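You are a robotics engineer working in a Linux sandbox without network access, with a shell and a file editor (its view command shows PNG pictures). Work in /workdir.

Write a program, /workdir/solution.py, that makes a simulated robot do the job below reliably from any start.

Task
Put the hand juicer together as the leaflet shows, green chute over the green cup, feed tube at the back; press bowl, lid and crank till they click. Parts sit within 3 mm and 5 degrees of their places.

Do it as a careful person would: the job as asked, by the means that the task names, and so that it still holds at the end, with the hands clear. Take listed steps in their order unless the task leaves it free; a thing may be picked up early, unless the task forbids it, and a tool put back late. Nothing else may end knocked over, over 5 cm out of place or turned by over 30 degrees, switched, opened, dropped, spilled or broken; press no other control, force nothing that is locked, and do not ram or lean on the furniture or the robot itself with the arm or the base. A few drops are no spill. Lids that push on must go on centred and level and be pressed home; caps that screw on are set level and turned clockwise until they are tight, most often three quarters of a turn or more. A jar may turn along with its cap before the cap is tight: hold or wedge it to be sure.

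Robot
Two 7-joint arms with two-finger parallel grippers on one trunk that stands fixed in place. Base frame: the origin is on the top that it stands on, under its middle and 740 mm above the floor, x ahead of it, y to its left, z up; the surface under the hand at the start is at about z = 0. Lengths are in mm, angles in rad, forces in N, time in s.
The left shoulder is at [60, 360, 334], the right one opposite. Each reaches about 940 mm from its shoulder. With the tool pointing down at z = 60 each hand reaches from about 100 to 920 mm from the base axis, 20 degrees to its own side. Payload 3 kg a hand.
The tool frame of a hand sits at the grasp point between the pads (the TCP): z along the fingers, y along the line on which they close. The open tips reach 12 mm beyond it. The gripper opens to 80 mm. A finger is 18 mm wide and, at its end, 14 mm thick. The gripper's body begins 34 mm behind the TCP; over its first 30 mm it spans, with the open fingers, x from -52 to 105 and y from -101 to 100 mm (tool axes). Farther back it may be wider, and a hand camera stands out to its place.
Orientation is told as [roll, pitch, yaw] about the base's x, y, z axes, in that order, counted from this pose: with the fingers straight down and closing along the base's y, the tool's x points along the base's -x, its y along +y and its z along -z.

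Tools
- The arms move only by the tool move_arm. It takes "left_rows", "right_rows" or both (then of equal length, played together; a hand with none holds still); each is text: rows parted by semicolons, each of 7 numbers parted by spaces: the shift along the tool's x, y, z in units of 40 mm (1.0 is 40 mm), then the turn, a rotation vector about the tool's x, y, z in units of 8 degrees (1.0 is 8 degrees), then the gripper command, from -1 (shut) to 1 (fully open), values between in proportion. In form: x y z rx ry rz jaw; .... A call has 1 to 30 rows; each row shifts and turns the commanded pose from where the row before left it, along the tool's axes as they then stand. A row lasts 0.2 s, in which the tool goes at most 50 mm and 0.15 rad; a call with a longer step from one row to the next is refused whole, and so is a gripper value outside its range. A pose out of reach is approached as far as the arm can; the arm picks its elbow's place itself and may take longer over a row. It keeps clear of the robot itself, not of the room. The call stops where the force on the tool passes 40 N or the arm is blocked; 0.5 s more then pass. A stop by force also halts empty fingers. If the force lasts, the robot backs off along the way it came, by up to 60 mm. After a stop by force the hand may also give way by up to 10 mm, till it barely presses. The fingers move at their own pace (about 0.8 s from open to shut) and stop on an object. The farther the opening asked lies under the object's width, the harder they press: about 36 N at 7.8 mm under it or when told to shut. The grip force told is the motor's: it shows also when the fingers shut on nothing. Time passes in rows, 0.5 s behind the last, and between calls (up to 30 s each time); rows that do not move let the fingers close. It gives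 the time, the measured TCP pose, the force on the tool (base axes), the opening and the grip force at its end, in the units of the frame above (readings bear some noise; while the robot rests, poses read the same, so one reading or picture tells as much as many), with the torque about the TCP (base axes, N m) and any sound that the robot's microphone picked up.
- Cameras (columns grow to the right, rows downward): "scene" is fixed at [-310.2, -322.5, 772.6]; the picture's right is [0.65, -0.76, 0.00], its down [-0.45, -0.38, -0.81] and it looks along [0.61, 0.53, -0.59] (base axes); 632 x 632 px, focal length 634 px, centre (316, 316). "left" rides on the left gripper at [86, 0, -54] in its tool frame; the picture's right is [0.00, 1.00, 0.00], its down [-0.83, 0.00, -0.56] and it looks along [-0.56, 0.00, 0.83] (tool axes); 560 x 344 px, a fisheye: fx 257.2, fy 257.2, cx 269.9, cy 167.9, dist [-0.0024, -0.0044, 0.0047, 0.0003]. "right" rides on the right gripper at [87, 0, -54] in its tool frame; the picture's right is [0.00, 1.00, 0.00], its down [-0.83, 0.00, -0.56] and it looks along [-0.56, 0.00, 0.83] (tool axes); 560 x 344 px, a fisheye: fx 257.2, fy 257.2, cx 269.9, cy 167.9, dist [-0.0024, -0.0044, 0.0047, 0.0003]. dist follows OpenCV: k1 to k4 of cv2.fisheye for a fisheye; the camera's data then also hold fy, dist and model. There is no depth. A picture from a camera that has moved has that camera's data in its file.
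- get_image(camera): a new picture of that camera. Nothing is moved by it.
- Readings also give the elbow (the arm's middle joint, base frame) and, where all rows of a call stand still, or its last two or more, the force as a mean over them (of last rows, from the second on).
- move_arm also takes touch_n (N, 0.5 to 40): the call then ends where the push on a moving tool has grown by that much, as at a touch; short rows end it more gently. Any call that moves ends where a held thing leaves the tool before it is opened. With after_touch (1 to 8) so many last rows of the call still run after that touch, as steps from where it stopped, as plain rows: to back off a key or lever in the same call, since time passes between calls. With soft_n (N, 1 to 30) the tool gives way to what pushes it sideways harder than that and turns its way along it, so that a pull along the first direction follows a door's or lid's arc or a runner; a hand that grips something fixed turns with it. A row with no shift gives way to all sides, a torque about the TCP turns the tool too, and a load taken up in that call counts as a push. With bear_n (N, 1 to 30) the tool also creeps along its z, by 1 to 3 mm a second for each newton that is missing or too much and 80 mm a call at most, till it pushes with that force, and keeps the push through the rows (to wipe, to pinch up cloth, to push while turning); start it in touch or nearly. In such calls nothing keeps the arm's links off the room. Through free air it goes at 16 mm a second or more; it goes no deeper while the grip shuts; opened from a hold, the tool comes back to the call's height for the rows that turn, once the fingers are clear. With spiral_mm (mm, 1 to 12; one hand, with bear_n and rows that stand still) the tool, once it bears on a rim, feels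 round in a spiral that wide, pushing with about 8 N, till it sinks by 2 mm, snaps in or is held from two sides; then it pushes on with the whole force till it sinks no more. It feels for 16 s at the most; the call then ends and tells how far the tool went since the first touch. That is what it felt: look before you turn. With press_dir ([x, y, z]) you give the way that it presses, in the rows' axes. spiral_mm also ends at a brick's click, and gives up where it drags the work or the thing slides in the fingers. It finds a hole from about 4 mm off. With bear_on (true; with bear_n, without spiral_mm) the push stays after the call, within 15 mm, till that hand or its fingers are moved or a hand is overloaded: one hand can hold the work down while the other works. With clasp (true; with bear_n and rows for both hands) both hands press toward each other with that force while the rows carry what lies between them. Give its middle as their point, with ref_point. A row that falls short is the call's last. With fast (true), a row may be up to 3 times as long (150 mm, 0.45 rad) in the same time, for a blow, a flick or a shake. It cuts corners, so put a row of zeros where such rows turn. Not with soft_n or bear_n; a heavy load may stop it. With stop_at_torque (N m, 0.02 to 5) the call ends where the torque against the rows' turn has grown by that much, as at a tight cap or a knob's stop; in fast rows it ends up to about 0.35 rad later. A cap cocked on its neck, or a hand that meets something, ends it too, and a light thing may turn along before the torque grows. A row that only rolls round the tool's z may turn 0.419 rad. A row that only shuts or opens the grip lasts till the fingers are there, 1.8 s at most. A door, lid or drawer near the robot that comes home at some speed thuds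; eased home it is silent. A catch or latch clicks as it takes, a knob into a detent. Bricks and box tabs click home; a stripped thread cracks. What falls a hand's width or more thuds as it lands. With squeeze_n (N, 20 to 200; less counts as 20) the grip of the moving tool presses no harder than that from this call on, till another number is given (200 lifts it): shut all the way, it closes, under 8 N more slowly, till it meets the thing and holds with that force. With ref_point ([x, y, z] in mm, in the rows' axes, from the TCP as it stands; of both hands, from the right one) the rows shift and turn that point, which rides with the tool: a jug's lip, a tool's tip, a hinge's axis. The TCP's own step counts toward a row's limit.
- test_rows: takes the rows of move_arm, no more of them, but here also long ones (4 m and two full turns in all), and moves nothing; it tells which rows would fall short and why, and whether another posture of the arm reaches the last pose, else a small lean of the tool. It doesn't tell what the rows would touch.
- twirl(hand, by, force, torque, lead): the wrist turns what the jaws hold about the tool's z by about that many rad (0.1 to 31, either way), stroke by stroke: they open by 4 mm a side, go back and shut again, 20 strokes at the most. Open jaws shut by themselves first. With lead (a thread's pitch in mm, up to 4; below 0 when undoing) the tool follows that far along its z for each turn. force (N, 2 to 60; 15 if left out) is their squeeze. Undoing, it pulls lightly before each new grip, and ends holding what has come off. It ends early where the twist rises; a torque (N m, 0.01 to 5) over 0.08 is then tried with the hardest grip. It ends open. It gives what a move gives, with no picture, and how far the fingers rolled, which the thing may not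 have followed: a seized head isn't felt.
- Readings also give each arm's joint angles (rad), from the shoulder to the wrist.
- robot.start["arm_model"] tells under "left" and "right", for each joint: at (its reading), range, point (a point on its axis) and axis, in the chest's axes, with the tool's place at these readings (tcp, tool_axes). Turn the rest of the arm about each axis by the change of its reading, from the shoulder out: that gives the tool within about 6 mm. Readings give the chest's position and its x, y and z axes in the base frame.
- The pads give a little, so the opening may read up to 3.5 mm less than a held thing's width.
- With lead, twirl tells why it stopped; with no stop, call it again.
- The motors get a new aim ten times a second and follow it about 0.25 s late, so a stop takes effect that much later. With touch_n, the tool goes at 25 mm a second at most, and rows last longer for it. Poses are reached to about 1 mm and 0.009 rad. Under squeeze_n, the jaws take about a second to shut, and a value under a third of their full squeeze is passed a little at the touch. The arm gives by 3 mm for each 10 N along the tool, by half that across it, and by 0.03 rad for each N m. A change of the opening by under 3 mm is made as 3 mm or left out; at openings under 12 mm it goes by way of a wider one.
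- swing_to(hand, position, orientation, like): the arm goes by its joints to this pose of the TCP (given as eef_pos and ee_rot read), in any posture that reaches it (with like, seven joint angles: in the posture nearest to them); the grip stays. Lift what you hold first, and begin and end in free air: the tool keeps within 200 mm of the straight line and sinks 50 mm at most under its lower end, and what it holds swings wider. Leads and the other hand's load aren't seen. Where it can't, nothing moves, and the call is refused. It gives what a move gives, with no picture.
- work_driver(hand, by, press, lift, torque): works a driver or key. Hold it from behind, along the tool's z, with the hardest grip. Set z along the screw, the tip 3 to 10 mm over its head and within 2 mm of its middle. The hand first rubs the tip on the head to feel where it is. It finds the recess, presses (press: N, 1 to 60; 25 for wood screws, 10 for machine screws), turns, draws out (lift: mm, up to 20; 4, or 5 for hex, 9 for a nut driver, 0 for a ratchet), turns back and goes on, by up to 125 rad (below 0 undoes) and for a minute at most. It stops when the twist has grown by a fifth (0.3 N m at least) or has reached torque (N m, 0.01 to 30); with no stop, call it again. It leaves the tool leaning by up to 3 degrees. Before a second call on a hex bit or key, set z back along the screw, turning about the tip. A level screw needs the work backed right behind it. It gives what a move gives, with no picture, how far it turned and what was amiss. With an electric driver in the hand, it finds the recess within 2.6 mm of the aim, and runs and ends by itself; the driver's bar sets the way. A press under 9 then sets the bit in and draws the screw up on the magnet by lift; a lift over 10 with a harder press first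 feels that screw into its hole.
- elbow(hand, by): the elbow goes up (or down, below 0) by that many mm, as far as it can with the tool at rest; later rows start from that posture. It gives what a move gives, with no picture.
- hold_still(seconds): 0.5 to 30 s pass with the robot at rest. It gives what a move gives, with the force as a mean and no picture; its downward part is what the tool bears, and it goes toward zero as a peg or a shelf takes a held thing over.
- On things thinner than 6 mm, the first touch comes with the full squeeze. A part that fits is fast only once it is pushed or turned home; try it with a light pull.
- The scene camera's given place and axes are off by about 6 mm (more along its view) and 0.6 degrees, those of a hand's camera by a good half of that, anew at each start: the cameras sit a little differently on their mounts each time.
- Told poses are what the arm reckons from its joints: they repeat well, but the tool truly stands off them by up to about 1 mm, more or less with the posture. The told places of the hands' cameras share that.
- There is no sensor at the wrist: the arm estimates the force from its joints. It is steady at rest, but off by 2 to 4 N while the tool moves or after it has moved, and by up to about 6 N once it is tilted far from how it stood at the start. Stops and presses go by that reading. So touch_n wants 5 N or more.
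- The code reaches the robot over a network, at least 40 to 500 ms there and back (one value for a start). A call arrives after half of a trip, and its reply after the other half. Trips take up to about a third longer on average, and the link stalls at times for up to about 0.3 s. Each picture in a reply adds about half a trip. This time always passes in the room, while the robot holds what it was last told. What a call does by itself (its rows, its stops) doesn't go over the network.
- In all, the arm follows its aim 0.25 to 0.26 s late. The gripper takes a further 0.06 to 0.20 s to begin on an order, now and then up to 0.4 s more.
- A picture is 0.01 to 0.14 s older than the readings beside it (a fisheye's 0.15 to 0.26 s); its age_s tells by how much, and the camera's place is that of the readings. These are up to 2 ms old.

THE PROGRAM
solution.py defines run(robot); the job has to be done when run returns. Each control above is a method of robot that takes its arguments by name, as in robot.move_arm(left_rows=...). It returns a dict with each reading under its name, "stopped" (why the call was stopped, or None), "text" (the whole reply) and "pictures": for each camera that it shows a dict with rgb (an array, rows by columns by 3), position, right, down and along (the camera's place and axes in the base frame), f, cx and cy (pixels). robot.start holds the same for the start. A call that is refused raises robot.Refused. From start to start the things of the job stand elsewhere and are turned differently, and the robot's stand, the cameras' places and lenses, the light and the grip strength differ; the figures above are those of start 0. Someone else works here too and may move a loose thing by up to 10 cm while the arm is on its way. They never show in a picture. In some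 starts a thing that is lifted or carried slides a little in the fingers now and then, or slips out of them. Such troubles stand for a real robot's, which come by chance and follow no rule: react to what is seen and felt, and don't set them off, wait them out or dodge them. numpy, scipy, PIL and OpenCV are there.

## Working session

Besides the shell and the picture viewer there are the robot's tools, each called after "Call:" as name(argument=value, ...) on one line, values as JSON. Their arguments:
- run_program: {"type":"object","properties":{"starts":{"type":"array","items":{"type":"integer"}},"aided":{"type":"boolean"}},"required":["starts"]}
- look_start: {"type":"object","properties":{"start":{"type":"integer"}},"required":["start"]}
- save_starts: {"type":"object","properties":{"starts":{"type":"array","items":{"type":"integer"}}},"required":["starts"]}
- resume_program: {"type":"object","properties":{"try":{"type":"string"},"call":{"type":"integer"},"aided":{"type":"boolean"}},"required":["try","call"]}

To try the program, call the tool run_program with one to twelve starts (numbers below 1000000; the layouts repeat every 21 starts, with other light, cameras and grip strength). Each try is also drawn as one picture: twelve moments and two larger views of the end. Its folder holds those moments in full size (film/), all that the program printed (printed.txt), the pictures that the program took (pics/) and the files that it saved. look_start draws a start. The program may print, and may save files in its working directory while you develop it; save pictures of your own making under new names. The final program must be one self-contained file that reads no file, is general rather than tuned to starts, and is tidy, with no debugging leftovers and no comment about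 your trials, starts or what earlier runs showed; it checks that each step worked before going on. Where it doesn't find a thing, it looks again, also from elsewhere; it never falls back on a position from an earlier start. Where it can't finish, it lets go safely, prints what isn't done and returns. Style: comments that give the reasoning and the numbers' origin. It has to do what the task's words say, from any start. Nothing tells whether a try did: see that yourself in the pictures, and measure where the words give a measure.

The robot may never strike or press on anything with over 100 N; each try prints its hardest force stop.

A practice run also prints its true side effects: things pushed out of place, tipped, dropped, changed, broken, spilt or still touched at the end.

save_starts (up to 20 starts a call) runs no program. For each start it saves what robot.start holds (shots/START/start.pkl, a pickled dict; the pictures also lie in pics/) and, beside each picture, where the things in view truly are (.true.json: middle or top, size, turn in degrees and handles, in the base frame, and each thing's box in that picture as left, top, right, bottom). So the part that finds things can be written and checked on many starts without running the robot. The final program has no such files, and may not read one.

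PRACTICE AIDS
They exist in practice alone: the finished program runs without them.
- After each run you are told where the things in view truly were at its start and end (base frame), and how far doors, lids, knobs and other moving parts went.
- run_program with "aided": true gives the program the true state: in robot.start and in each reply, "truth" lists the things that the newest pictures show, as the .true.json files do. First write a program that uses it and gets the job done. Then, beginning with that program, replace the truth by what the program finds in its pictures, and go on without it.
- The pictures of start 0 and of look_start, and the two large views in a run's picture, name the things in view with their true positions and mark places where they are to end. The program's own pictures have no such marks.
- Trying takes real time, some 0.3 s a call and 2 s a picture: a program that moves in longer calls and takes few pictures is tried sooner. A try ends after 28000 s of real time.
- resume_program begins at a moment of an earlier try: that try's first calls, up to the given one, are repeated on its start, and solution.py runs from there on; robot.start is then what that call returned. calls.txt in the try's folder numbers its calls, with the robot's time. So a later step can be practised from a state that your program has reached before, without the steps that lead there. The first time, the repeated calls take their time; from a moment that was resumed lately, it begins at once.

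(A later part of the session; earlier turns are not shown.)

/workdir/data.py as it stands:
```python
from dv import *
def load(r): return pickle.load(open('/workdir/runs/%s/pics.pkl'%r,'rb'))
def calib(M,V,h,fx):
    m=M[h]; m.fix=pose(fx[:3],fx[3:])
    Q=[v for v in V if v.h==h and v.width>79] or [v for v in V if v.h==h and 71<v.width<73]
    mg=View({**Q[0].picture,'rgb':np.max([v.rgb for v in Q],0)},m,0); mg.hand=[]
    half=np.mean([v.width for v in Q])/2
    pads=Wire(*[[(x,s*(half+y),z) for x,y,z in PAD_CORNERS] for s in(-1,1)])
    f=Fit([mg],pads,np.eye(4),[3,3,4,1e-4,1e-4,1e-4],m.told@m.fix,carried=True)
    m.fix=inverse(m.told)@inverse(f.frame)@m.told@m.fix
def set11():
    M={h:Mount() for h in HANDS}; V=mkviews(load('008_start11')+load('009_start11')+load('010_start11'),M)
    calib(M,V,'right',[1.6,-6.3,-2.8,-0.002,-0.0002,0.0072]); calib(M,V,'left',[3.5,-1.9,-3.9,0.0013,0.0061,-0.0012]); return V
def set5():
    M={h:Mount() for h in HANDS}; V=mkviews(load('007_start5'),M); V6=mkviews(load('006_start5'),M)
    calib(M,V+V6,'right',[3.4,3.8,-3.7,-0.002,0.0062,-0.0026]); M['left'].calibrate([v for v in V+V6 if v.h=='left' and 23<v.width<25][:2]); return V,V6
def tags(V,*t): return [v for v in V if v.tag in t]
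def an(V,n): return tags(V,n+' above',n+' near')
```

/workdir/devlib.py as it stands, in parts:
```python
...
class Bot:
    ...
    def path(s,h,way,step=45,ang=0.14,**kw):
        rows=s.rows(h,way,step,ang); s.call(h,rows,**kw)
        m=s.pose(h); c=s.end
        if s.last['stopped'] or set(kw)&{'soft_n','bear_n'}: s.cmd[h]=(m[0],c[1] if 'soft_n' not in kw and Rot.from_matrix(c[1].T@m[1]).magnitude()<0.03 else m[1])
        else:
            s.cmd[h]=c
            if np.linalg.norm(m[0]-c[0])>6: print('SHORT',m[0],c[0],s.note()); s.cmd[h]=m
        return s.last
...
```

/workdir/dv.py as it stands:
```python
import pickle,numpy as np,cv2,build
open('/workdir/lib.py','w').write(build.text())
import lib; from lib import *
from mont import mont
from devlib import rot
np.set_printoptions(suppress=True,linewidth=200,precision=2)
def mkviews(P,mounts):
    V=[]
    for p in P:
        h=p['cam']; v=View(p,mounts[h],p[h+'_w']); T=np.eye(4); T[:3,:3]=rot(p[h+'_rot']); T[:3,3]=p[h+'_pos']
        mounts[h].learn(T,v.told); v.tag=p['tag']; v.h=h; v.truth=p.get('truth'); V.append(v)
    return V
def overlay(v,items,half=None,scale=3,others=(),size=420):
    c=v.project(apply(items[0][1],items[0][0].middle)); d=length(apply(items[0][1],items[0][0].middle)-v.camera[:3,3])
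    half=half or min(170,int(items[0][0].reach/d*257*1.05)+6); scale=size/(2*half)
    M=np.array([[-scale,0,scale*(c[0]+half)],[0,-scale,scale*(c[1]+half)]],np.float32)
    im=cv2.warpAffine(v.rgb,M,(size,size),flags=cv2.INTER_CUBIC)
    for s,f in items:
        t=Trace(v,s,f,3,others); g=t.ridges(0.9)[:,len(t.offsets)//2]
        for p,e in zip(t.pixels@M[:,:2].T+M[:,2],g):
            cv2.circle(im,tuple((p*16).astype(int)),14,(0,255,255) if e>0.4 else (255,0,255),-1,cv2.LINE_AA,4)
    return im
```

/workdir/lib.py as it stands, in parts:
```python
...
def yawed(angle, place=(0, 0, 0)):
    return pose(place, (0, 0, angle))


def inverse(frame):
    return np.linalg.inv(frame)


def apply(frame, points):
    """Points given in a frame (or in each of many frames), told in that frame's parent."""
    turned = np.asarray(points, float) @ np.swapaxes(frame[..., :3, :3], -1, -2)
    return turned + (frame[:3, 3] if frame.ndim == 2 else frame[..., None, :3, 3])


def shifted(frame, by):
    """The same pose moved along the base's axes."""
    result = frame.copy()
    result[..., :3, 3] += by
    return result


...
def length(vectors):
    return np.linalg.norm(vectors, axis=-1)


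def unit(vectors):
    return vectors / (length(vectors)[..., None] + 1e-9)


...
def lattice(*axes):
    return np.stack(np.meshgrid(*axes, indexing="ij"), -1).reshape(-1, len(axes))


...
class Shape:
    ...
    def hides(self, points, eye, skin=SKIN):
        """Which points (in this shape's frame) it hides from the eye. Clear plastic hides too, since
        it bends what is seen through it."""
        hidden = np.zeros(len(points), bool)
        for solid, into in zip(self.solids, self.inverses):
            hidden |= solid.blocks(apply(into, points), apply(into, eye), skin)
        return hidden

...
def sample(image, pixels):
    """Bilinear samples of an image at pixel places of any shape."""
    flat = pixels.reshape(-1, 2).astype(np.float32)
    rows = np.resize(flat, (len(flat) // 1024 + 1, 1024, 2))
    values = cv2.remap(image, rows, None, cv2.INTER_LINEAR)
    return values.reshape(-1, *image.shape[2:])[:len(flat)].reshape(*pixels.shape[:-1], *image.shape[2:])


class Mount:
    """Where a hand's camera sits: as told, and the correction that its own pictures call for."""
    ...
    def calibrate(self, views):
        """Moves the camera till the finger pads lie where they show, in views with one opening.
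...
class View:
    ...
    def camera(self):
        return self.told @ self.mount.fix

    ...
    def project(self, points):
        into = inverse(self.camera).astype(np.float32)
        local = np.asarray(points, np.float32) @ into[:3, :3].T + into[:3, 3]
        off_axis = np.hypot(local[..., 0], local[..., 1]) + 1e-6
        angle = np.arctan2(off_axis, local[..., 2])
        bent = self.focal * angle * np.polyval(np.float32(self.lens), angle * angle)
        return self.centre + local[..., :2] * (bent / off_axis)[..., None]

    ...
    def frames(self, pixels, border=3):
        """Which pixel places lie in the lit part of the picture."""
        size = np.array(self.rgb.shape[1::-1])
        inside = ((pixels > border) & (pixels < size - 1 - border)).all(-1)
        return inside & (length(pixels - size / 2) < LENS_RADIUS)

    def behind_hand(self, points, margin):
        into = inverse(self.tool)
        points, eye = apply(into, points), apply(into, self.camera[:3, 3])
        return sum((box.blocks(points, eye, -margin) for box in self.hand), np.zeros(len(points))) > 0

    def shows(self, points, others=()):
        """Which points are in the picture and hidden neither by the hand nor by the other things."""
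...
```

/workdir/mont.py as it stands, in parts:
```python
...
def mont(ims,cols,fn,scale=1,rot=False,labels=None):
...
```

Call:
run_program(starts=[1,2,3,4,9,10,12,13,14,17], aided=true)

```text
start 1: the program ran to its end; ended at 45 s after 37 calls; force stops 0; side effects: none; picture: runs/013_start1/film.png
truly, at the start (base frame, mm): juicer stand middle [273.0, 116.0, 58.0], turned 5.0 degrees; clear juice cup middle [297.0, -68.0, 26.0], turned -98.0 degrees; green pulp cup middle [307.0, -177.0, 26.0], turned -107.0 degrees; pip sieve middle [118.0, -138.0, 9.0], turned -170.0 degrees; orange sealing ring middle [486.0, 62.0, 20.0], turned -90.0 degrees; green wiper cage middle [234.0, 330.0, 26.0], turned -65.0 degrees; steel strainer middle [346.0, 284.0, 31.0], turned 84.0 degrees; brown auger middle [391.0, -4.0, 48.0], turned 61.0 degrees; white thrust washer middle [485.0, -13.0, 20.0], turned -90.0 degrees; green pusher middle [194.0, -90.0, 16.0], turned -31.0 degrees; juicing bowl middle [468.0, 252.0, 23.0], turned -90.0 degrees; juicer lid middle [56.0, 169.0, 26.0], turned 71.0 degrees; crank middle [181.0, 2.0, 9.0], turned -2.0 degrees; leaflet middle [643.0, 64.0, 133.0], turned -90.0 degrees; black cartridge middle [441.0, 510.0, 44.0], turned -90.0 degrees; swan-neck spout middle [426.0, 588.0, 79.0], turned -90.0 degrees
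truly, at the end (base frame, mm): juicer stand middle [273.0, 116.0, 58.0], turned 5.0 degrees; clear juice cup middle [297.0, -68.0, 26.0], turned -98.0 degrees; green pulp cup middle [307.0, -177.0, 26.0], turned -107.0 degrees; pip sieve middle [118.0, -138.0, 9.0], turned -170.0 degrees; orange sealing ring middle [486.0, 62.0, 20.0], turned -90.0 degrees; green wiper cage middle [234.0, 330.0, 26.0], turned -65.0 degrees; steel strainer middle [346.0, 284.0, 31.0], turned 84.0 degrees; brown auger middle [391.0, -4.0, 48.0], turned 61.0 degrees; white thrust washer middle [485.0, -13.0, 20.0], turned -90.0 degrees; green pusher middle [194.0, -90.0, 16.0], turned -31.0 degrees; juicing bowl middle [468.0, 252.0, 23.0], turned -90.0 degrees; juicer lid middle [56.0, 169.0, 26.0], turned 71.0 degrees; crank middle [181.0, 2.0, 9.0], turned -2.0 degrees; blue draining board middle [485.0, -53.0, 14.0], turned -90.0 degrees; red valve middle [325.0, -278.0, 41.0], turned -90.0 degrees; black sealing washer middle [258.0, -278.0, 21.0], turned -90.0 degrees
t 44.8

start 2: the program ran to its end; ended at 45 s after 37 calls; force stops 0; side effects: none; picture: runs/013_start2/film.png
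truly, at the start (base frame, mm): juicer stand middle [348.0, 75.0, 58.0], turned -90.0 degrees; clear juice cup middle [265.0, -106.0, 26.0], turned 74.0 degrees; green pulp cup middle [368.0, -202.0, 26.0], turned -90.0 degrees; pip sieve middle [361.0, -115.0, 9.0], turned -72.0 degrees; orange sealing ring middle [485.0, 99.0, 20.0], turned -87.0 degrees; green wiper cage middle [128.0, 213.0, 26.0], turned 10.0 degrees; steel strainer middle [145.0, 82.0, 31.0], turned 31.0 degrees; brown auger middle [285.0, -203.0, 48.0], turned -151.0 degrees; white thrust washer middle [488.0, 24.0, 20.0], turned -87.0 degrees; green pusher middle [466.0, -208.0, 16.0], turned -172.0 degrees; juicing bowl middle [512.0, 308.0, 23.0], turned -71.0 degrees; juicer lid middle [351.0, 315.0, 26.0], turned 78.0 degrees; crank middle [237.0, 82.0, 9.0], turned 89.0 degrees; large white ring middle [458.0, -278.0, 20.0], turned -90.0 degrees; leaflet middle [648.0, -32.0, 133.0], turned -89.0 degrees; large white ring middle [458.0, -342.0, 20.0], turned -90.0 degrees
truly, at the end (base frame, mm): juicer stand middle [348.0, 75.0, 58.0], turned -90.0 degrees; clear juice cup middle [265.0, -106.0, 26.0], turned 74.0 degrees; green pulp cup middle [368.0, -202.0, 26.0], turned -90.0 degrees; pip sieve middle [361.0, -115.0, 9.0], turned -72.0 degrees; orange sealing ring middle [485.0, 99.0, 20.0], turned -87.0 degrees; green wiper cage middle [128.0, 213.0, 26.0], turned 10.0 degrees; steel strainer middle [145.0, 82.0, 31.0], turned 31.0 degrees; brown auger middle [285.0, -203.0, 48.0], turned -151.0 degrees; white thrust washer middle [488.0, 24.0, 20.0], turned -87.0 degrees; green pusher middle [466.0, -208.0, 16.0], turned -172.0 degrees; juicing bowl middle [512.0, 308.0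, 23.0], turned -71.0 degrees; juicer lid middle [351.0, 315.0, 26.0], turned 78.0 degrees; crank middle [237.0, 82.0, 9.0], turned 89.0 degrees; blue draining board middle [490.0, -16.0, 14.0], turned -87.0 degrees; red valve middle [325.0, -278.0, 41.0], turned -90.0 degrees; black sealing washer middle [258.0, -278.0, 21.0], turned -90.0 degrees
t 45.0

start 3: the program ran to its end; ended at 57 s after 37 calls; force stops 0; side effects: none; picture: runs/013_start3/film.png
truly, at the start (base frame, mm): juicer stand middle [324.0, 86.0, 58.0], turned -81.0 degrees; clear juice cup middle [380.0, -123.0, 26.0], turned -4.0 degrees; green pulp cup middle [359.0, -201.0, 26.0], turned -88.0 degrees; pip sieve middle [159.0, 45.0, 9.0], turned -36.0 degrees; orange sealing ring middle [462.0, 101.0, 20.0], turned -86.0 degrees; green wiper cage middle [220.0, 339.0, 26.0], turned -97.0 degrees; steel strainer middle [96.0, 144.0, 31.0], turned 154.0 degrees; brown auger middle [258.0, -155.0, 48.0], turned 111.0 degrees; white thrust washer middle [467.0, 26.0, 20.0], turned -86.0 degrees; green pusher middle [547.0, -213.0, 16.0], turned -55.0 degrees; juicing bowl middle [479.0, 325.0, 23.0], turned 87.0 degrees; juicer lid middle [366.0, 330.0, 26.0], turned -87.0 degrees; crank middle [103.0, -88.0, 9.0], turned -125.0 degrees; leaflet middle [649.0, 108.0, 133.0], turned -90.0 degrees; large white ring middle [458.0, -278.0, 20.0], turned -90.0 degrees; large white ring middle [458.0, -342.0, 20.0], turned -90.0 degrees
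truly, at the end (base frame, mm): juicer stand middle [324.0, 86.0, 58.0], turned -81.0 degrees; clear juice cup middle [380.0, -123.0, 26.0], turned -4.0 degrees; green pulp cup middle [359.0, -201.0, 26.0], turned -88.0 degrees; pip sieve middle [159.0, 45.0, 9.0], turned -36.0 degrees; orange sealing ring middle [462.0, 101.0, 20.0], turned -86.0 degrees; green wiper cage middle [220.0, 339.0, 26.0], turned -97.0 degrees; steel strainer middle [96.0, 144.0, 31.0], turned 154.0 degrees; brown auger middle [258.0, -155.0, 48.0], turned 111.0 degrees; white thrust washer middle [467.0, 26.0, 20.0], turned -86.0 degrees; green pusher middle [547.0, -213.0, 16.0], turned -55.0 degrees; juicing bowl middle [479.0, 325.0, 23.0], turned 87.0 degrees; juicer lid middle [366.0, 330.0, 26.0], turned -87.0 degrees; crank middle [103.0, -88.0, 9.0], turned -125.0 degrees; blue draining board middle [470.0, -14.0, 14.0], turned -86.0 degrees; red valve middle [325.0, -278.0, 41.0], turned -90.0 degrees; black sealing washer middle [258.0, -278.0, 21.0], turned -90.0 degrees
t 55.9

start 4: the program ran to its end; ended at 59 s after 37 calls; force stops 0; side effects: none; picture: runs/013_start4/film.png
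truly, at the start (base frame, mm): juicer stand middle [340.0, 56.0, 58.0], turned -97.0 degrees; clear juice cup middle [343.0, -124.0, 26.0], turned 0.0 degrees; green pulp cup middle [371.0, -199.0, 26.0], turned -95.0 degrees; pip sieve middle [228.0, -190.0, 9.0], turned -96.0 degrees; orange sealing ring middle [480.0, 144.0, 20.0], turned -90.0 degrees; green wiper cage middle [194.0, 59.0, 26.0], turned -39.0 degrees; steel strainer middle [209.0, 285.0, 31.0], turned 164.0 degrees; white thrust washer middle [480.0, 69.0, 20.0], turned -90.0 degrees; green pusher middle [589.0, -262.0, 16.0], turned -155.0 degrees; juicing bowl middle [461.0, 291.0, 23.0], turned -83.0 degrees; juicer lid middle [327.0, 305.0, 26.0], turned 47.0 degrees; crank middle [200.0, -86.0, 9.0], turned -161.0 degrees; leaflet middle [634.0, 156.0, 133.0], turned -90.0 degrees; large white ring middle [458.0, -278.0, 20.0], turned -90.0 degrees; large white ring middle [458.0, -342.0, 20.0], turned -90.0 degrees; leaflet middle [642.0, -550.0, 133.0], turned -90.0 degrees
truly, at the end (base frame, mm): juicer stand middle [340.0, 56.0, 58.0], turned -97.0 degrees; clear juice cup middle [343.0, -124.0, 26.0], turned 0.0 degrees; green pulp cup middle [371.0, -199.0, 26.0], turned -95.0 degrees; pip sieve middle [228.0, -190.0, 9.0], turned -96.0 degrees; orange sealing ring middle [480.0, 144.0, 20.0], turned -90.0 degrees; green wiper cage middle [194.0, 59.0, 26.0], turned -39.0 degrees; steel strainer middle [209.0, 285.0, 31.0], turned 164.0 degrees; brown auger middle [24.0, -139.0, 48.0], turned 123.0 degrees; white thrust washer middle [480.0, 69.0, 20.0], turned -90.0 degrees; green pusher middle [589.0, -262.0, 16.0], turned -155.0 degrees; juicing bowl middle [461.0, 291.0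, 23.0], turned -83.0 degrees; juicer lid middle [327.0, 305.0, 26.0], turned 47.0 degrees; crank middle [200.0, -86.0, 9.0], turned -161.0 degrees; blue draining board middle [480.0, 29.0, 14.0], turned -90.0 degrees; red valve middle [325.0, -278.0, 41.0], turned -90.0 degrees; black sealing washer middle [258.0, -278.0, 21.0], turned -90.0 degrees
t 58.4

start 9: the program ran to its end; ended at 64 s after 37 calls; force stops 0; side effects: none; picture: runs/013_start9/film.png
truly, at the start (base frame, mm): juicer stand middle [319.0, 65.0, 58.0], turned -89.0 degrees; clear juice cup middle [292.0, -132.0, 26.0], turned -78.0 degrees; green pulp cup middle [416.0, -202.0, 26.0], turned -97.0 degrees; pip sieve middle [143.0, -251.0, 9.0], turned 92.0 degrees; orange sealing ring middle [480.0, 121.0, 20.0], turned -90.0 degrees; green wiper cage middle [116.0, 205.0, 26.0], turned -81.0 degrees; steel strainer middle [365.0, 370.0, 31.0], turned 20.0 degrees; brown auger middle [123.0, -49.0, 48.0], turned -67.0 degrees; white thrust washer middle [481.0, 46.0, 20.0], turned -90.0 degrees; green pusher middle [533.0, -219.0, 16.0], turned 177.0 degrees; juicing bowl middle [343.0, 256.0, 23.0], turned 175.0 degrees; juicer lid middle [146.0, 85.0, 26.0], turned -2.0 degrees; crank middle [465.0, 12.0, 18.0], turned -3.0 degrees; leaflet middle [643.0, 62.0, 133.0], turned -88.0 degrees; leaflet middle [642.0, -550.0, 133.0], turned -90.0 degrees; large white ring middle [458.0, -342.0, 20.0], turned -90.0 degrees
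truly, at the end (base frame, mm): juicer stand middle [319.0, 65.0, 58.0], turned -89.0 degrees; clear juice cup middle [292.0, -132.0, 26.0], turned -78.0 degrees; green pulp cup middle [416.0, -202.0, 26.0], turned -97.0 degrees; pip sieve middle [143.0, -251.0, 9.0], turned 92.0 degrees; orange sealing ring middle [480.0, 121.0, 20.0], turned -90.0 degrees; green wiper cage middle [116.0, 205.0, 26.0], turned -81.0 degrees; steel strainer middle [365.0, 370.0, 31.0], turned 20.0 degrees; brown auger middle [123.0, -49.0, 48.0], turned -67.0 degrees; white thrust washer middle [481.0, 46.0, 20.0], turned -90.0 degrees; green pusher middle [533.0, -219.0, 16.0], turned 177.0 degrees; juicing bowl middle [343.0, 256.0, 23.0], turned 175.0 degrees; juicer lid middle [146.0, 85.0, 26.0], turned -2.0 degrees; crank middle [465.0, 12.0, 18.0], turned -3.0 degrees; blue draining board middle [481.0, 6.0, 14.0], turned -90.0 degrees; red valve middle [325.0, -278.0, 41.0], turned -90.0 degrees; black sealing washer middle [258.0, -278.0, 21.0], turned -90.0 degrees
t 63.0

start 10: the program ran to its end; ended at 41 s after 37 calls; force stops 0; side effects: none; picture: runs/013_start10/film.png
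truly, at the start (base frame, mm): juicer stand middle [331.0, 315.0, 58.0], turned -100.0 degrees; clear juice cup middle [372.0, 123.0, 26.0], turned -93.0 degrees; green pulp cup middle [354.0, 0.0, 26.0], turned 165.0 degrees; pip sieve middle [197.0, 33.0, 9.0], turned -20.0 degrees; orange sealing ring middle [458.0, 327.0, 20.0], turned -88.0 degrees; green wiper cage middle [118.0, 476.0, 26.0], turned -78.0 degrees; steel strainer middle [137.0, 206.0, 31.0], turned -169.0 degrees; brown auger middle [258.0, 110.0, 48.0], turned -16.0 degrees; white thrust washer middle [461.0, 253.0, 20.0], turned -88.0 degrees; green pusher middle [592.0, -29.0, 16.0], turned 72.0 degrees; juicing bowl middle [477.0, 514.0, 23.0], turned -85.0 degrees; juicer lid middle [346.0, 540.0, 26.0], turned 4.0 degrees; crank middle [464.0, 141.0, 39.0], turned -88.0 degrees; leaflet middle [642.0, -350.0, 133.0], turned -90.0 degrees; leaflet middle [639.0, 265.0, 133.0], turned -90.0 degrees; swivel spout middle [473.0, -389.0, 45.0], turned 180.0 degrees
truly, at the end (base frame, mm): juicer stand middle [331.0, 315.0, 58.0], turned -100.0 degrees; clear juice cup middle [372.0, 123.0, 26.0], turned -93.0 degrees; green pulp cup middle [354.0, 0.0, 26.0], turned 165.0 degrees; pip sieve middle [197.0, 33.0, 9.0], turned -20.0 degrees; orange sealing ring middle [458.0, 327.0, 20.0], turned -88.0 degrees; green wiper cage middle [118.0, 476.0, 26.0], turned -78.0 degrees; steel strainer middle [137.0, 206.0, 31.0], turned -169.0 degrees; brown auger middle [258.0, 110.0, 48.0], turned -16.0 degrees; white thrust washer middle [461.0, 253.0, 20.0], turned -88.0 degrees; green pusher middle [592.0, -29.0, 16.0], turned 72.0 degrees; juicing bowl middle [477.0, 514.0, 23.0], turned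 -85.0 degrees; juicer lid middle [346.0, 540.0, 26.0], turned 4.0 degrees; crank middle [464.0, 141.0, 39.0], turned -88.0 degrees; red valve middle [325.0, -78.0, 41.0], turned -90.0 degrees; black sealing washer middle [258.0, -78.0, 21.0], turned -90.0 degrees; blue valve middle [325.0, -142.0, 41.0], turned -90.0 degrees
t 41.4

start 12: the program ran to its end; ended at 45 s after 37 calls; force stops 0; side effects: none; picture: runs/013_start12/film.png
truly, at the start (base frame, mm): juicer stand middle [369.0, 132.0, 58.0], turned -90.0 degrees; clear juice cup middle [351.0, -101.0, 26.0], turned -136.0 degrees; green pulp cup middle [353.0, -188.0, 26.0], turned -88.0 degrees; pip sieve middle [118.0, 130.0, 9.0], turned -7.0 degrees; orange sealing ring middle [478.0, 115.0, 20.0], turned -90.0 degrees; green wiper cage middle [249.0, 5.0, 26.0], turned 18.0 degrees; steel strainer middle [191.0, 248.0, 31.0], turned 74.0 degrees; brown auger middle [170.0, -149.0, 48.0], turned -135.0 degrees; white thrust washer middle [478.0, 40.0, 20.0], turned -90.0 degrees; green pusher middle [561.0, -200.0, 16.0], turned -160.0 degrees; juicing bowl middle [478.0, 298.0, 23.0], turned -90.0 degrees; juicer lid middle [316.0, 345.0, 26.0], turned -92.0 degrees; crank middle [471.0, -156.0, 16.0], turned -8.0 degrees; black cartridge middle [441.0, 510.0, 44.0], turned -90.0 degrees; swan-neck spout middle [426.0, 588.0, 79.0], turned -90.0 degrees; large white ring middle [458.0, -278.0, 20.0], turned -90.0 degrees
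truly, at the end (base frame, mm): juicer stand middle [369.0, 132.0, 58.0], turned -90.0 degrees; clear juice cup middle [351.0, -101.0, 26.0], turned -136.0 degrees; green pulp cup middle [353.0, -188.0, 26.0], turned -88.0 degrees; pip sieve middle [118.0, 130.0, 9.0], turned -7.0 degrees; orange sealing ring middle [478.0, 115.0, 20.0], turned -90.0 degrees; green wiper cage middle [249.0, 5.0, 26.0], turned 18.0 degrees; steel strainer middle [191.0, 248.0, 31.0], turned 74.0 degrees; brown auger middle [170.0, -149.0, 48.0], turned -135.0 degrees; white thrust washer middle [478.0, 40.0, 20.0], turned -90.0 degrees; green pusher middle [561.0, -200.0, 16.0], turned -160.0 degrees; juicing bowl middle [478.0, 298.0, 23.0], turned -90.0 degrees; juicer lid middle [316.0, 345.0, 26.0], turned -92.0 degrees; crank middle [471.0, -156.0, 16.0], turned -8.0 degrees; blue draining board middle [478.0, 0.0, 14.0], turned -90.0 degrees; red valve middle [325.0, -278.0, 41.0], turned -90.0 degrees; black sealing washer middle [258.0, -278.0, 21.0], turned -90.0 degrees
t 45.0

start 13: the program ran to its end; ended at 42 s after 37 calls; force stops 0; side effects: none; picture: runs/013_start13/film.png
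truly, at the start (base frame, mm): juicer stand middle [236.0, 132.0, 58.0], turned 6.0 degrees; clear juice cup middle [330.0, -162.0, 26.0], turned -108.0 degrees; green pulp cup middle [499.0, -175.0, 26.0], turned -169.0 degrees; pip sieve middle [160.0, -121.0, 9.0], turned -89.0 degrees; orange sealing ring middle [483.0, 141.0, 20.0], turned -90.0 degrees; green wiper cage middle [210.0, 292.0, 26.0], turned -10.0 degrees; steel strainer middle [397.0, -18.0, 31.0], turned 0.0 degrees; brown auger middle [223.0, 18.0, 48.0], turned 2.0 degrees; white thrust washer middle [483.0, 66.0, 20.0], turned -90.0 degrees; green pusher middle [49.0, -141.0, 16.0], turned -153.0 degrees; juicing bowl middle [488.0, 283.0, 23.0], turned -86.0 degrees; juicer lid middle [342.0, 316.0, 26.0], turned -63.0 degrees; crank middle [524.0, -2.0, 17.0], turned 96.0 degrees; leaflet middle [647.0, 101.0, 133.0], turned -90.0 degrees; large white ring middle [458.0, -278.0, 20.0], turned -90.0 degrees; large white ring middle [458.0, -342.0, 20.0], turned -90.0 degrees
truly, at the end (base frame, mm): juicer stand middle [236.0, 132.0, 58.0], turned 6.0 degrees; clear juice cup middle [330.0, -162.0, 26.0], turned -108.0 degrees; green pulp cup middle [499.0, -175.0, 26.0], turned -169.0 degrees; pip sieve middle [160.0, -121.0, 9.0], turned -89.0 degrees; orange sealing ring middle [483.0, 141.0, 20.0], turned -90.0 degrees; green wiper cage middle [210.0, 292.0, 26.0], turned -10.0 degrees; steel strainer middle [397.0, -18.0, 31.0], turned 0.0 degrees; brown auger middle [223.0, 18.0, 48.0], turned 2.0 degrees; white thrust washer middle [483.0, 66.0, 20.0], turned -90.0 degrees; green pusher middle [49.0, -141.0, 16.0], turned -153.0 degrees; juicing bowl middle [488.0, 283.0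, 23.0], turned -86.0 degrees; juicer lid middle [342.0, 316.0, 26.0], turned -63.0 degrees; crank middle [524.0, -2.0, 17.0], turned 96.0 degrees; blue draining board middle [483.0, 26.0, 14.0], turned -90.0 degrees; red valve middle [325.0, -278.0, 41.0], turned -90.0 degrees; black sealing washer middle [258.0, -278.0, 21.0], turned -90.0 degrees
t 42.0

start 14: the program ran to its end; ended at 43 s after 37 calls; force stops 0; side effects: none; picture: runs/013_start14/film.png
truly, at the start (base frame, mm): juicer stand middle [349.0, 104.0, 58.0], turned -90.0 degrees; clear juice cup middle [308.0, -110.0, 26.0], turned -173.0 degrees; green pulp cup middle [286.0, -201.0, 26.0], turned -87.0 degrees; pip sieve middle [150.0, -65.0, 9.0], turned 128.0 degrees; orange sealing ring middle [476.0, 134.0, 20.0], turned -88.0 degrees; green wiper cage middle [357.0, 306.0, 26.0], turned 103.0 degrees; steel strainer middle [197.0, 286.0, 31.0], turned -78.0 degrees; brown auger middle [168.0, 89.0, 48.0], turned -33.0 degrees; white thrust washer middle [478.0, 59.0, 20.0], turned -88.0 degrees; green pusher middle [250.0, 75.0, 16.0], turned -3.0 degrees; juicing bowl middle [469.0, 291.0, 23.0], turned -95.0 degrees; juicer lid middle [354.0, 415.0, 26.0], turned 2.0 degrees; crank middle [456.0, -194.0, 9.0], turned 148.0 degrees; leaflet middle [632.0, 73.0, 133.0], turned -90.0 degrees; black cartridge middle [441.0, 510.0, 44.0], turned -90.0 degrees; large white ring middle [458.0, -278.0, 20.0], turned -90.0 degrees
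truly, at the end (base frame, mm): juicer stand middle [349.0, 104.0, 58.0], turned -90.0 degrees; clear juice cup middle [308.0, -110.0, 26.0], turned -173.0 degrees; green pulp cup middle [286.0, -201.0, 26.0], turned -87.0 degrees; pip sieve middle [150.0, -65.0, 9.0], turned 128.0 degrees; orange sealing ring middle [476.0, 134.0, 20.0], turned -88.0 degrees; green wiper cage middle [357.0, 306.0, 26.0], turned 103.0 degrees; steel strainer middle [197.0, 286.0, 31.0], turned -78.0 degrees; brown auger middle [168.0, 89.0, 48.0], turned -33.0 degrees; white thrust washer middle [478.0, 59.0, 20.0], turned -88.0 degrees; green pusher middle [250.0, 75.0, 16.0], turned -3.0 degrees; juicing bowl middle [469.0, 291.0, 23.0], turned -95.0 degrees; juicer lid middle [354.0, 415.0, 26.0], turned 2.0 degrees; crank middle [456.0, -194.0, 9.0], turned 148.0 degrees; blue draining board middle [480.0, 19.0, 14.0], turned -88.0 degrees; red valve middle [325.0, -278.0, 41.0], turned -90.0 degrees; black sealing washer middle [258.0, -278.0, 21.0], turned -90.0 degrees
t 42.6

start 17: the program ran to its end; ended at 45 s after 37 calls; force stops 0; side effects: none; picture: runs/013_start17/film.png
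truly, at the start (base frame, mm): juicer stand middle [347.0, 112.0, 58.0], turned -95.0 degrees; clear juice cup middle [360.0, -80.0, 26.0], turned -150.0 degrees; green pulp cup middle [189.0, -140.0, 26.0], turned 8.0 degrees; pip sieve middle [183.0, -53.0, 9.0], turned 71.0 degrees; orange sealing ring middle [478.0, 115.0, 20.0], turned -90.0 degrees; green wiper cage middle [207.0, 322.0, 26.0], turned -128.0 degrees; steel strainer middle [212.0, 139.0, 31.0], turned 169.0 degrees; brown auger middle [191.0, 52.0, 48.0], turned -148.0 degrees; white thrust washer middle [478.0, 40.0, 20.0], turned -90.0 degrees; green pusher middle [544.0, -195.0, 16.0], turned -68.0 degrees; juicing bowl middle [605.0, 359.0, 23.0], turned -7.0 degrees; juicer lid middle [348.0, 341.0, 26.0], turned -78.0 degrees; crank middle [376.0, -189.0, 9.0], turned 34.0 degrees; leaflet middle [642.0, 79.0, 133.0], turned -90.0 degrees; large white ring middle [458.0, -278.0, 20.0], turned -90.0 degrees; large white ring middle [458.0, -342.0, 20.0], turned -90.0 degrees
truly, at the end (base frame, mm): juicer stand middle [347.0, 112.0, 58.0], turned -95.0 degrees; clear juice cup middle [360.0, -80.0, 26.0], turned -150.0 degrees; green pulp cup middle [189.0, -140.0, 26.0], turned 8.0 degrees; pip sieve middle [183.0, -53.0, 9.0], turned 71.0 degrees; orange sealing ring middle [478.0, 115.0, 20.0], turned -90.0 degrees; green wiper cage middle [207.0, 322.0, 26.0], turned -128.0 degrees; steel strainer middle [212.0, 139.0, 31.0], turned 169.0 degrees; brown auger middle [191.0, 52.0, 48.0], turned -148.0 degrees; white thrust washer middle [478.0, 40.0, 20.0], turned -90.0 degrees; green pusher middle [544.0, -195.0, 16.0], turned -68.0 degrees; juicing bowl middle [605.0, 359.0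, 23.0], turned -7.0 degrees; juicer lid middle [348.0, 341.0, 26.0], turned -78.0 degrees; crank middle [376.0, -189.0, 9.0], turned 34.0 degrees; blue draining board middle [478.0, 0.0, 14.0], turned -90.0 degrees; red valve middle [325.0, -278.0, 41.0], turned -90.0 degrees; black sealing washer middle [258.0, -278.0, 21.0], turned -90.0 degrees
t 44.3
```

```bash
cd /workdir && cat >> data.py <<'E'
import glob,os
NAMES={'juicer stand':'stand','clear juice cup':'clear cup','green pulp cup':'green cup','pip sieve':'sieve','orange sealing ring':'ring','juicing bowl':'bowl','green wiper cage':'cage','steel strainer':'strainer','brown auger':'auger','white thrust washer':'washer','juicer lid':'lid','green pusher':'pusher','crank':'crank'}
def surveys(): return sorted([os.path.basename(os.path.dirname(p)) for p in glob.glob('/workdir/runs/01[23]_*/pics.pkl')],key=lambda r:int(r.split('start')[1]))
def survey(r):
    M={h:Mount() for h in HANDS}; V=mkviews(load(r),M)
    for h in HANDS:
        if not M[h].calibrate([v for v in V if v.h==h]): print('NO CALIB',r,h)
    T={}
    for t in V[0].truth:
        if t['name'] in NAMES:
            n=NAMES[t['name']]; s=SHAPES[n]; f=yawed(np.radians(t['yaw']),t['centre'])
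            T[n]=shifted(f,-f[:3,:3]@(s.middle if n in('bowl','crank') else s.middle*(0,0,1)))
            T[n+'_raw']=t
    return V,T
E
cat > tmp/st1.py <<'E'
import sys; sys.path.insert(0,'/workdir')
from data import *
import time
def depth_cloud(first, second):
    across = second.camera[:3, 3] - first.camera[:3, 3]
    right = unit(across)
    along = unit(np.cross(right, first.camera[:3, 1])); 
    if along@first.camera[:3,2]<0: along=-along
    axes = np.array([right, np.cross(along, right), along])
    focal=240
    rays = np.dstack([*np.meshgrid(np.arange(-400, 400), np.arange(-190, 190)), np.full((380, 800), focal)]) @ axes / focal
    ims=[]
    for view in (first, second):
        px=view.project(view.camera[:3,3]+100*rays)
        ims.append(cv2.GaussianBlur(sample(view.rgb,px),(0,0),0.7))
    ok=first.frames(first.project(first.camera[:3,3]+100*rays),6)
    ok&=~first.behind_hand((first.camera[:3,3]+200*rays).reshape(-1,3),5).reshape(ok.shape)
    m=cv2.StereoSGBM_create(0,80,5,8*3*25,48*3*25,1,31,12,150,1,cv2.STEREO_SGBM_MODE_HH)
    d=m.compute(*ims)/16
    ok&=d>8
    pts=first.camera[:3,3]+rays*(focal*length(across)/np.maximum(d,1))[...,None]
    return pts,ok,ims[0]
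def col(z,lo=-10,hi=120): return cv2.applyColorMap(np.uint8(np.clip((z-lo)/(hi-lo),0,1)*255),cv2.COLORMAP_TURBO)[...,::-1].copy()
if __name__=='__main__':
  V,T=survey(sys.argv[1]); out=[]
  for a,b in zip(V[::2],V[1::2]):
    t=time.time(); pts,ok,im=depth_cloud(a,b); 
    z=pts[...,2]; near=ok&(np.abs(z)<10); print(a.h,a.tag,round(time.time()-t,2),ok.mean().round(2),np.percentile(z[near],[16,50,84]))
    c=col(z); c[~ok]=0; out.append(c)
  mont(out,2,'/workdir/tmp/o.png',0.7)
E
python3 tmp/st1.py 012_start0
```

```text
left a0 0.53 0.59 [-3.8   1.95  7.08]
left a1 0.47 0.69 [-5.58  0.82  6.81]
left a2 0.45 0.73 [-5.9   2.71  7.18]
left a3 0.48 0.68 [-3.84  1.47  6.72]
right a0 0.48 0.67 [-7.16 -0.85  6.53]
right a1 0.47 0.61 [-6.32 -0.61  5.74]
right a2 0.47 0.62 [-1.67  1.12  4.55]
right a3 0.46 0.56 [-6.87 -1.72  4.22]
```

View /workdir/tmp/o.png

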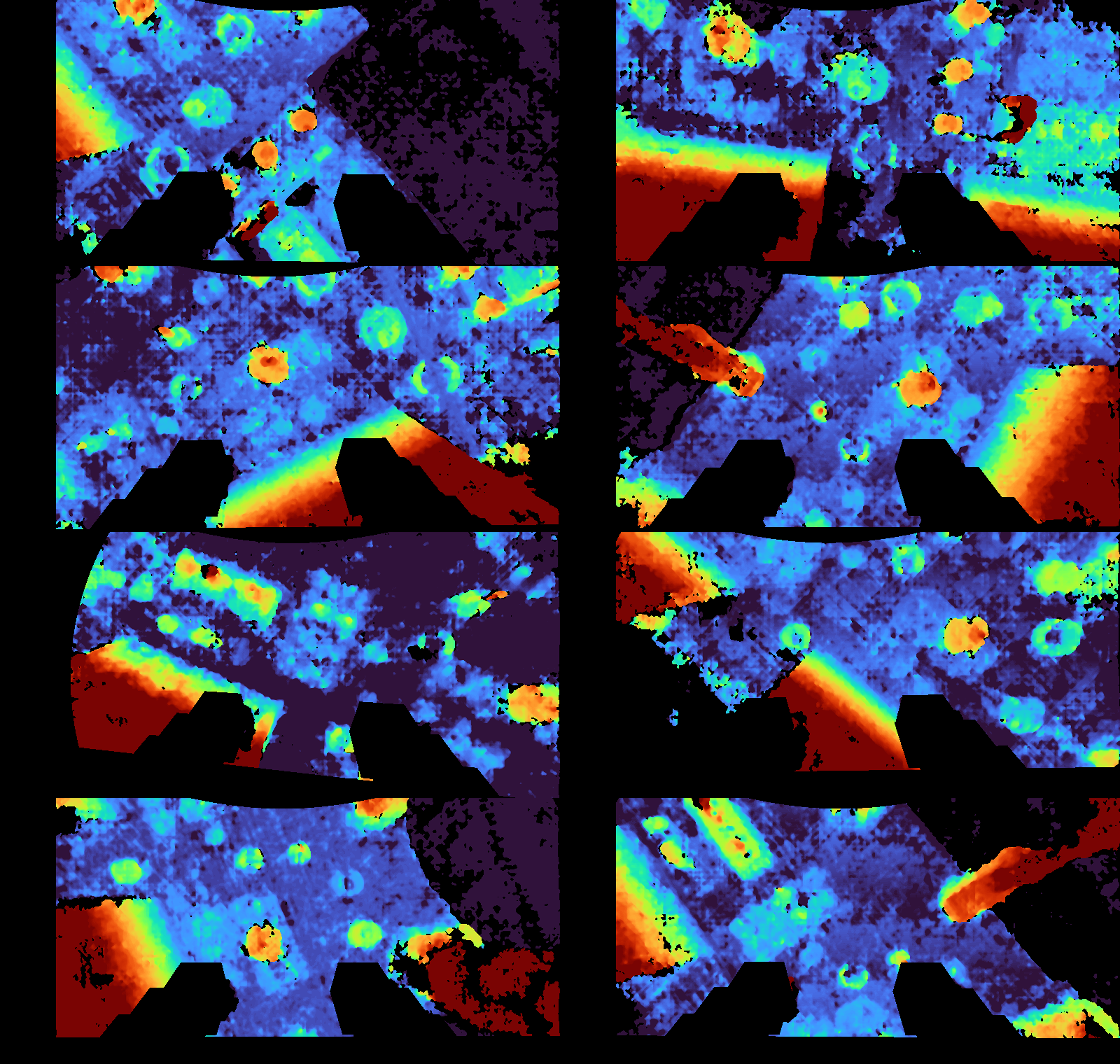

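```bash
cd /workdir && cat > tmp/st2.py <<'E'
import sys; sys.path.insert(0,'/workdir'); sys.path.insert(0,'/workdir/tmp')
from data import *
from st1 import depth_cloud,col
out=[]
for r in surveys()[:int(sys.argv[1])]:
    V,T=survey(r); C=4; H=np.full((220,300),-50.)
    for a,b in zip(V[::2],V[1::2]):
        pts,ok,im=depth_cloud(a,b)
        ok=ndimage.binary_erosion(ok,iterations=2)
        ok&=length(pts-a.camera[:3,3])<560
        p=pts[ok]; i=((p[:,:2]-(-80,-420))/C).astype(int); k=((i>=0)&(i<H.shape)).all(1)&(p[:,2]<330)
        np.maximum.at(H,tuple(i[k].T),p[k,2])
    c=col(H,0,150); c[H<25]=(90,90,90); c[H<-40]=0
    c=cv2.resize(c,None,fx=2,fy=2,interpolation=cv2.INTER_NEAREST)
    for n in SHAPES:
        if n in T:
            for q in apply(T[n],SHAPES[n].sharp[0]): cv2.circle(c,(int((q[1]+420)/2),int((q[0]+80)/2)),0,(255,255,255))
    out.append(c[::-1,::-1])
mont(out,2,'/workdir/tmp/o.png',1,labels=surveys())
E
python3 tmp/st2.py 6
```

```text
(no output)
```

View /workdir/tmp/o.png

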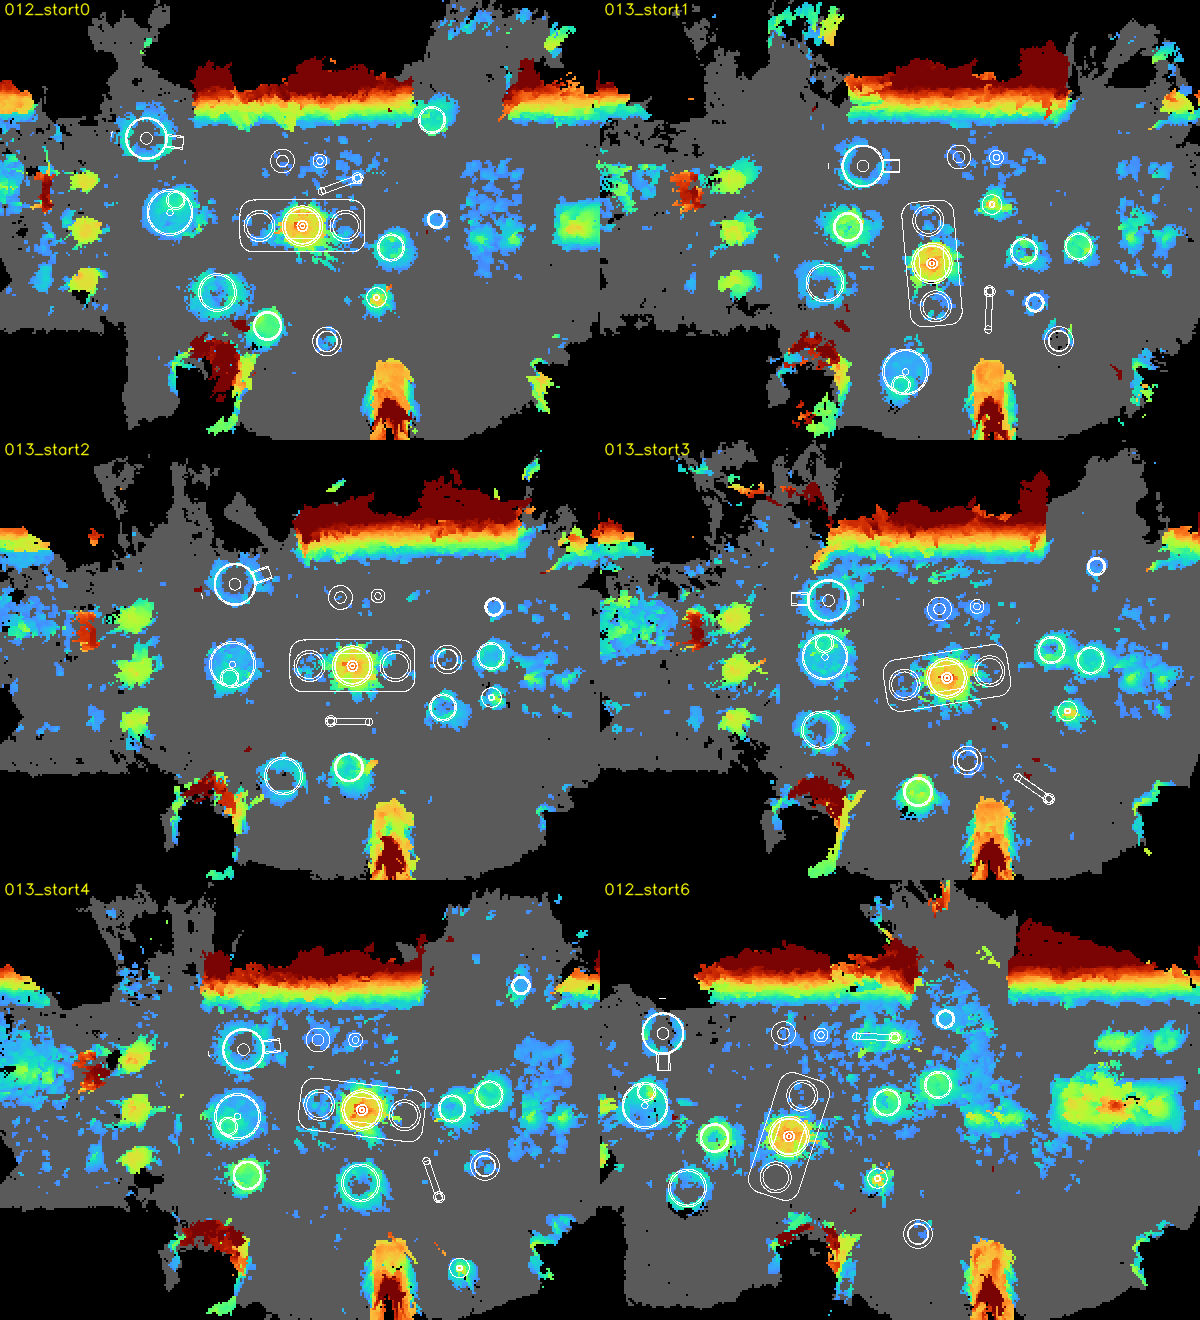

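```bash
cd /workdir && cat > tmp/c1.py <<'E'
import sys; sys.path.insert(0,'/workdir')
from data import *
from collections import defaultdict
S=defaultdict(list)
for r in surveys():
    V,T=survey(r)
    for v in V[::2]:
        # white of fingers
        pts=apply(v.tool,[(9,s*(v.width/2+y),z) for s in(-1,1) for y,z in((14,-14),(16,-20),(16,-26),(16,-30))])
        w=np.median(sample(v.rgb,v.project(pts)).astype(float),0); S['finger'].append(w)
        S['median'].append(np.median(v.rgb[v.frames(lattice(np.arange(344),np.arange(560))[:,::-1]).reshape(344,560)],0))
        for n,s in SHAPES.items():
            if n=='crank' or n not in T: continue
            f=T[n]; eye=apply(inverse(f),v.camera[:3,3])
            if length(eye)>560: continue
            ok=((unit(eye-s.skin)*s.normals).sum(1)>0.25)&~s.hides(s.skin,eye)&v.shows(apply(f,s.skin))
            c=sample(v.rgb,v.project(apply(f,s.skin))).astype(float)
            for k in set(s.colours):
                m=ok&(s.colours==k)
                if m.sum()>8: S[n+':'+k].append(np.median(c[m],0))
for k,c in sorted(S.items(),key=lambda x:x[0].split(':')[-1]):
    c=np.array(c)+8; f=np.column_stack([np.log(c.mean(1)),np.log(c[:,0]/c[:,1]),np.log(c[:,2]/c[:,1])])
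    print('%-18s'%k,len(c),np.median(c-8,0),*[np.percentile(f[:,i],[3,50,97]) for i in range(3)])
E
python3 tmp/c1.py
```

```text
strainer:black     51 [60. 53. 39.] [3.49 4.08 4.57] [-0.01  0.14  0.25] [-0.34 -0.23 -0.01]
auger:brown        55 [54.5 39.  20. ] [3.39 3.85 4.16] [0.2  0.34 0.46] [-0.64 -0.43 -0.19]
bowl:clear         56 [146. 139. 118.] [4.82 4.95 5.12] [-0.04  0.06  0.12] [-0.25 -0.19 -0.07]
clear cup:clear    72 [147.5  136.25 108.75] [4.76 4.93 5.08] [-0.01  0.08  0.16] [-0.32 -0.24 -0.1 ]
lid:cream          56 [204.5  196.5  176.25] [4.97 5.3  5.46] [-0.05  0.04  0.11] [-0.26 -0.12 -0.03]
stand:cream        77 [191. 182. 158.] [4.95 5.22 5.4 ] [-0.04  0.04  0.1 ] [-0.26 -0.13 -0.03]
finger             96 [192.75 196.   193.5 ] [4.96 5.31 5.52] [-0.08 -0.01  0.06] [-0.09 -0.02  0.04]
bowl:green         52 [ 68.75 100.    46.  ] [4.09 4.38 4.88] [-0.53 -0.35  0.06] [-0.89 -0.67 -0.31]
cage:green         54 [ 84.75 103.25  55.  ] [4.13 4.5  4.82] [-0.34 -0.16 -0.03] [-0.83 -0.55 -0.35]
stand:green        77 [ 93. 115.  73.] [4.21 4.65 5.  ] [-0.39 -0.16 -0.02] [-0.71 -0.42 -0.23]
green cup:green    60 [54.5  76.   28.25] [3.51 4.12 4.5 ] [-0.68 -0.28  0.  ] [-1.05 -0.82 -0.47]
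pusher:green       48 [ 73. 123.  50.] [4.08 4.52 4.98] [-0.59 -0.46 -0.21] [-0.95 -0.79 -0.48]
median             96 [160.  147.  118.5] [4.79 5.01 5.15] [-0.01  0.09  0.16] [-0.29 -0.2  -0.05]
ring:orange        72 [185.25 111.5   49.  ] [4.45 4.83 5.05] [0.39 0.49 0.67] [-0.84 -0.71 -0.59]
stand:steel        75 [153. 151. 136.] [4.75 5.05 5.33] [-0.06  0.03  0.1 ] [-0.2  -0.09 -0.  ]
bowl:steel         31 [133.5 121.  110. ] [4.59 4.85 5.12] [-0.02  0.06  0.16] [-0.22 -0.12  0.  ]
sieve:steel        51 [153.5 150.  134. ] [4.55 5.06 5.53] [-0.05  0.05  0.17] [-0.25 -0.08  0.01]
strainer:steel     52 [44.75 35.25 21.  ] [2.71 3.74 4.23] [0.05 0.2  0.3 ] [-0.55 -0.35 -0.15]
auger:steel        45 [119.5 105.   82. ] [4.13 4.7  4.98] [0.02 0.13 0.26] [-0.33 -0.2  -0.03]
washer:white       68 [181.   190.25 188.5 ] [5.05 5.27 5.46] [-0.11 -0.04  0.01] [-0.07 -0.02  0.06]
```

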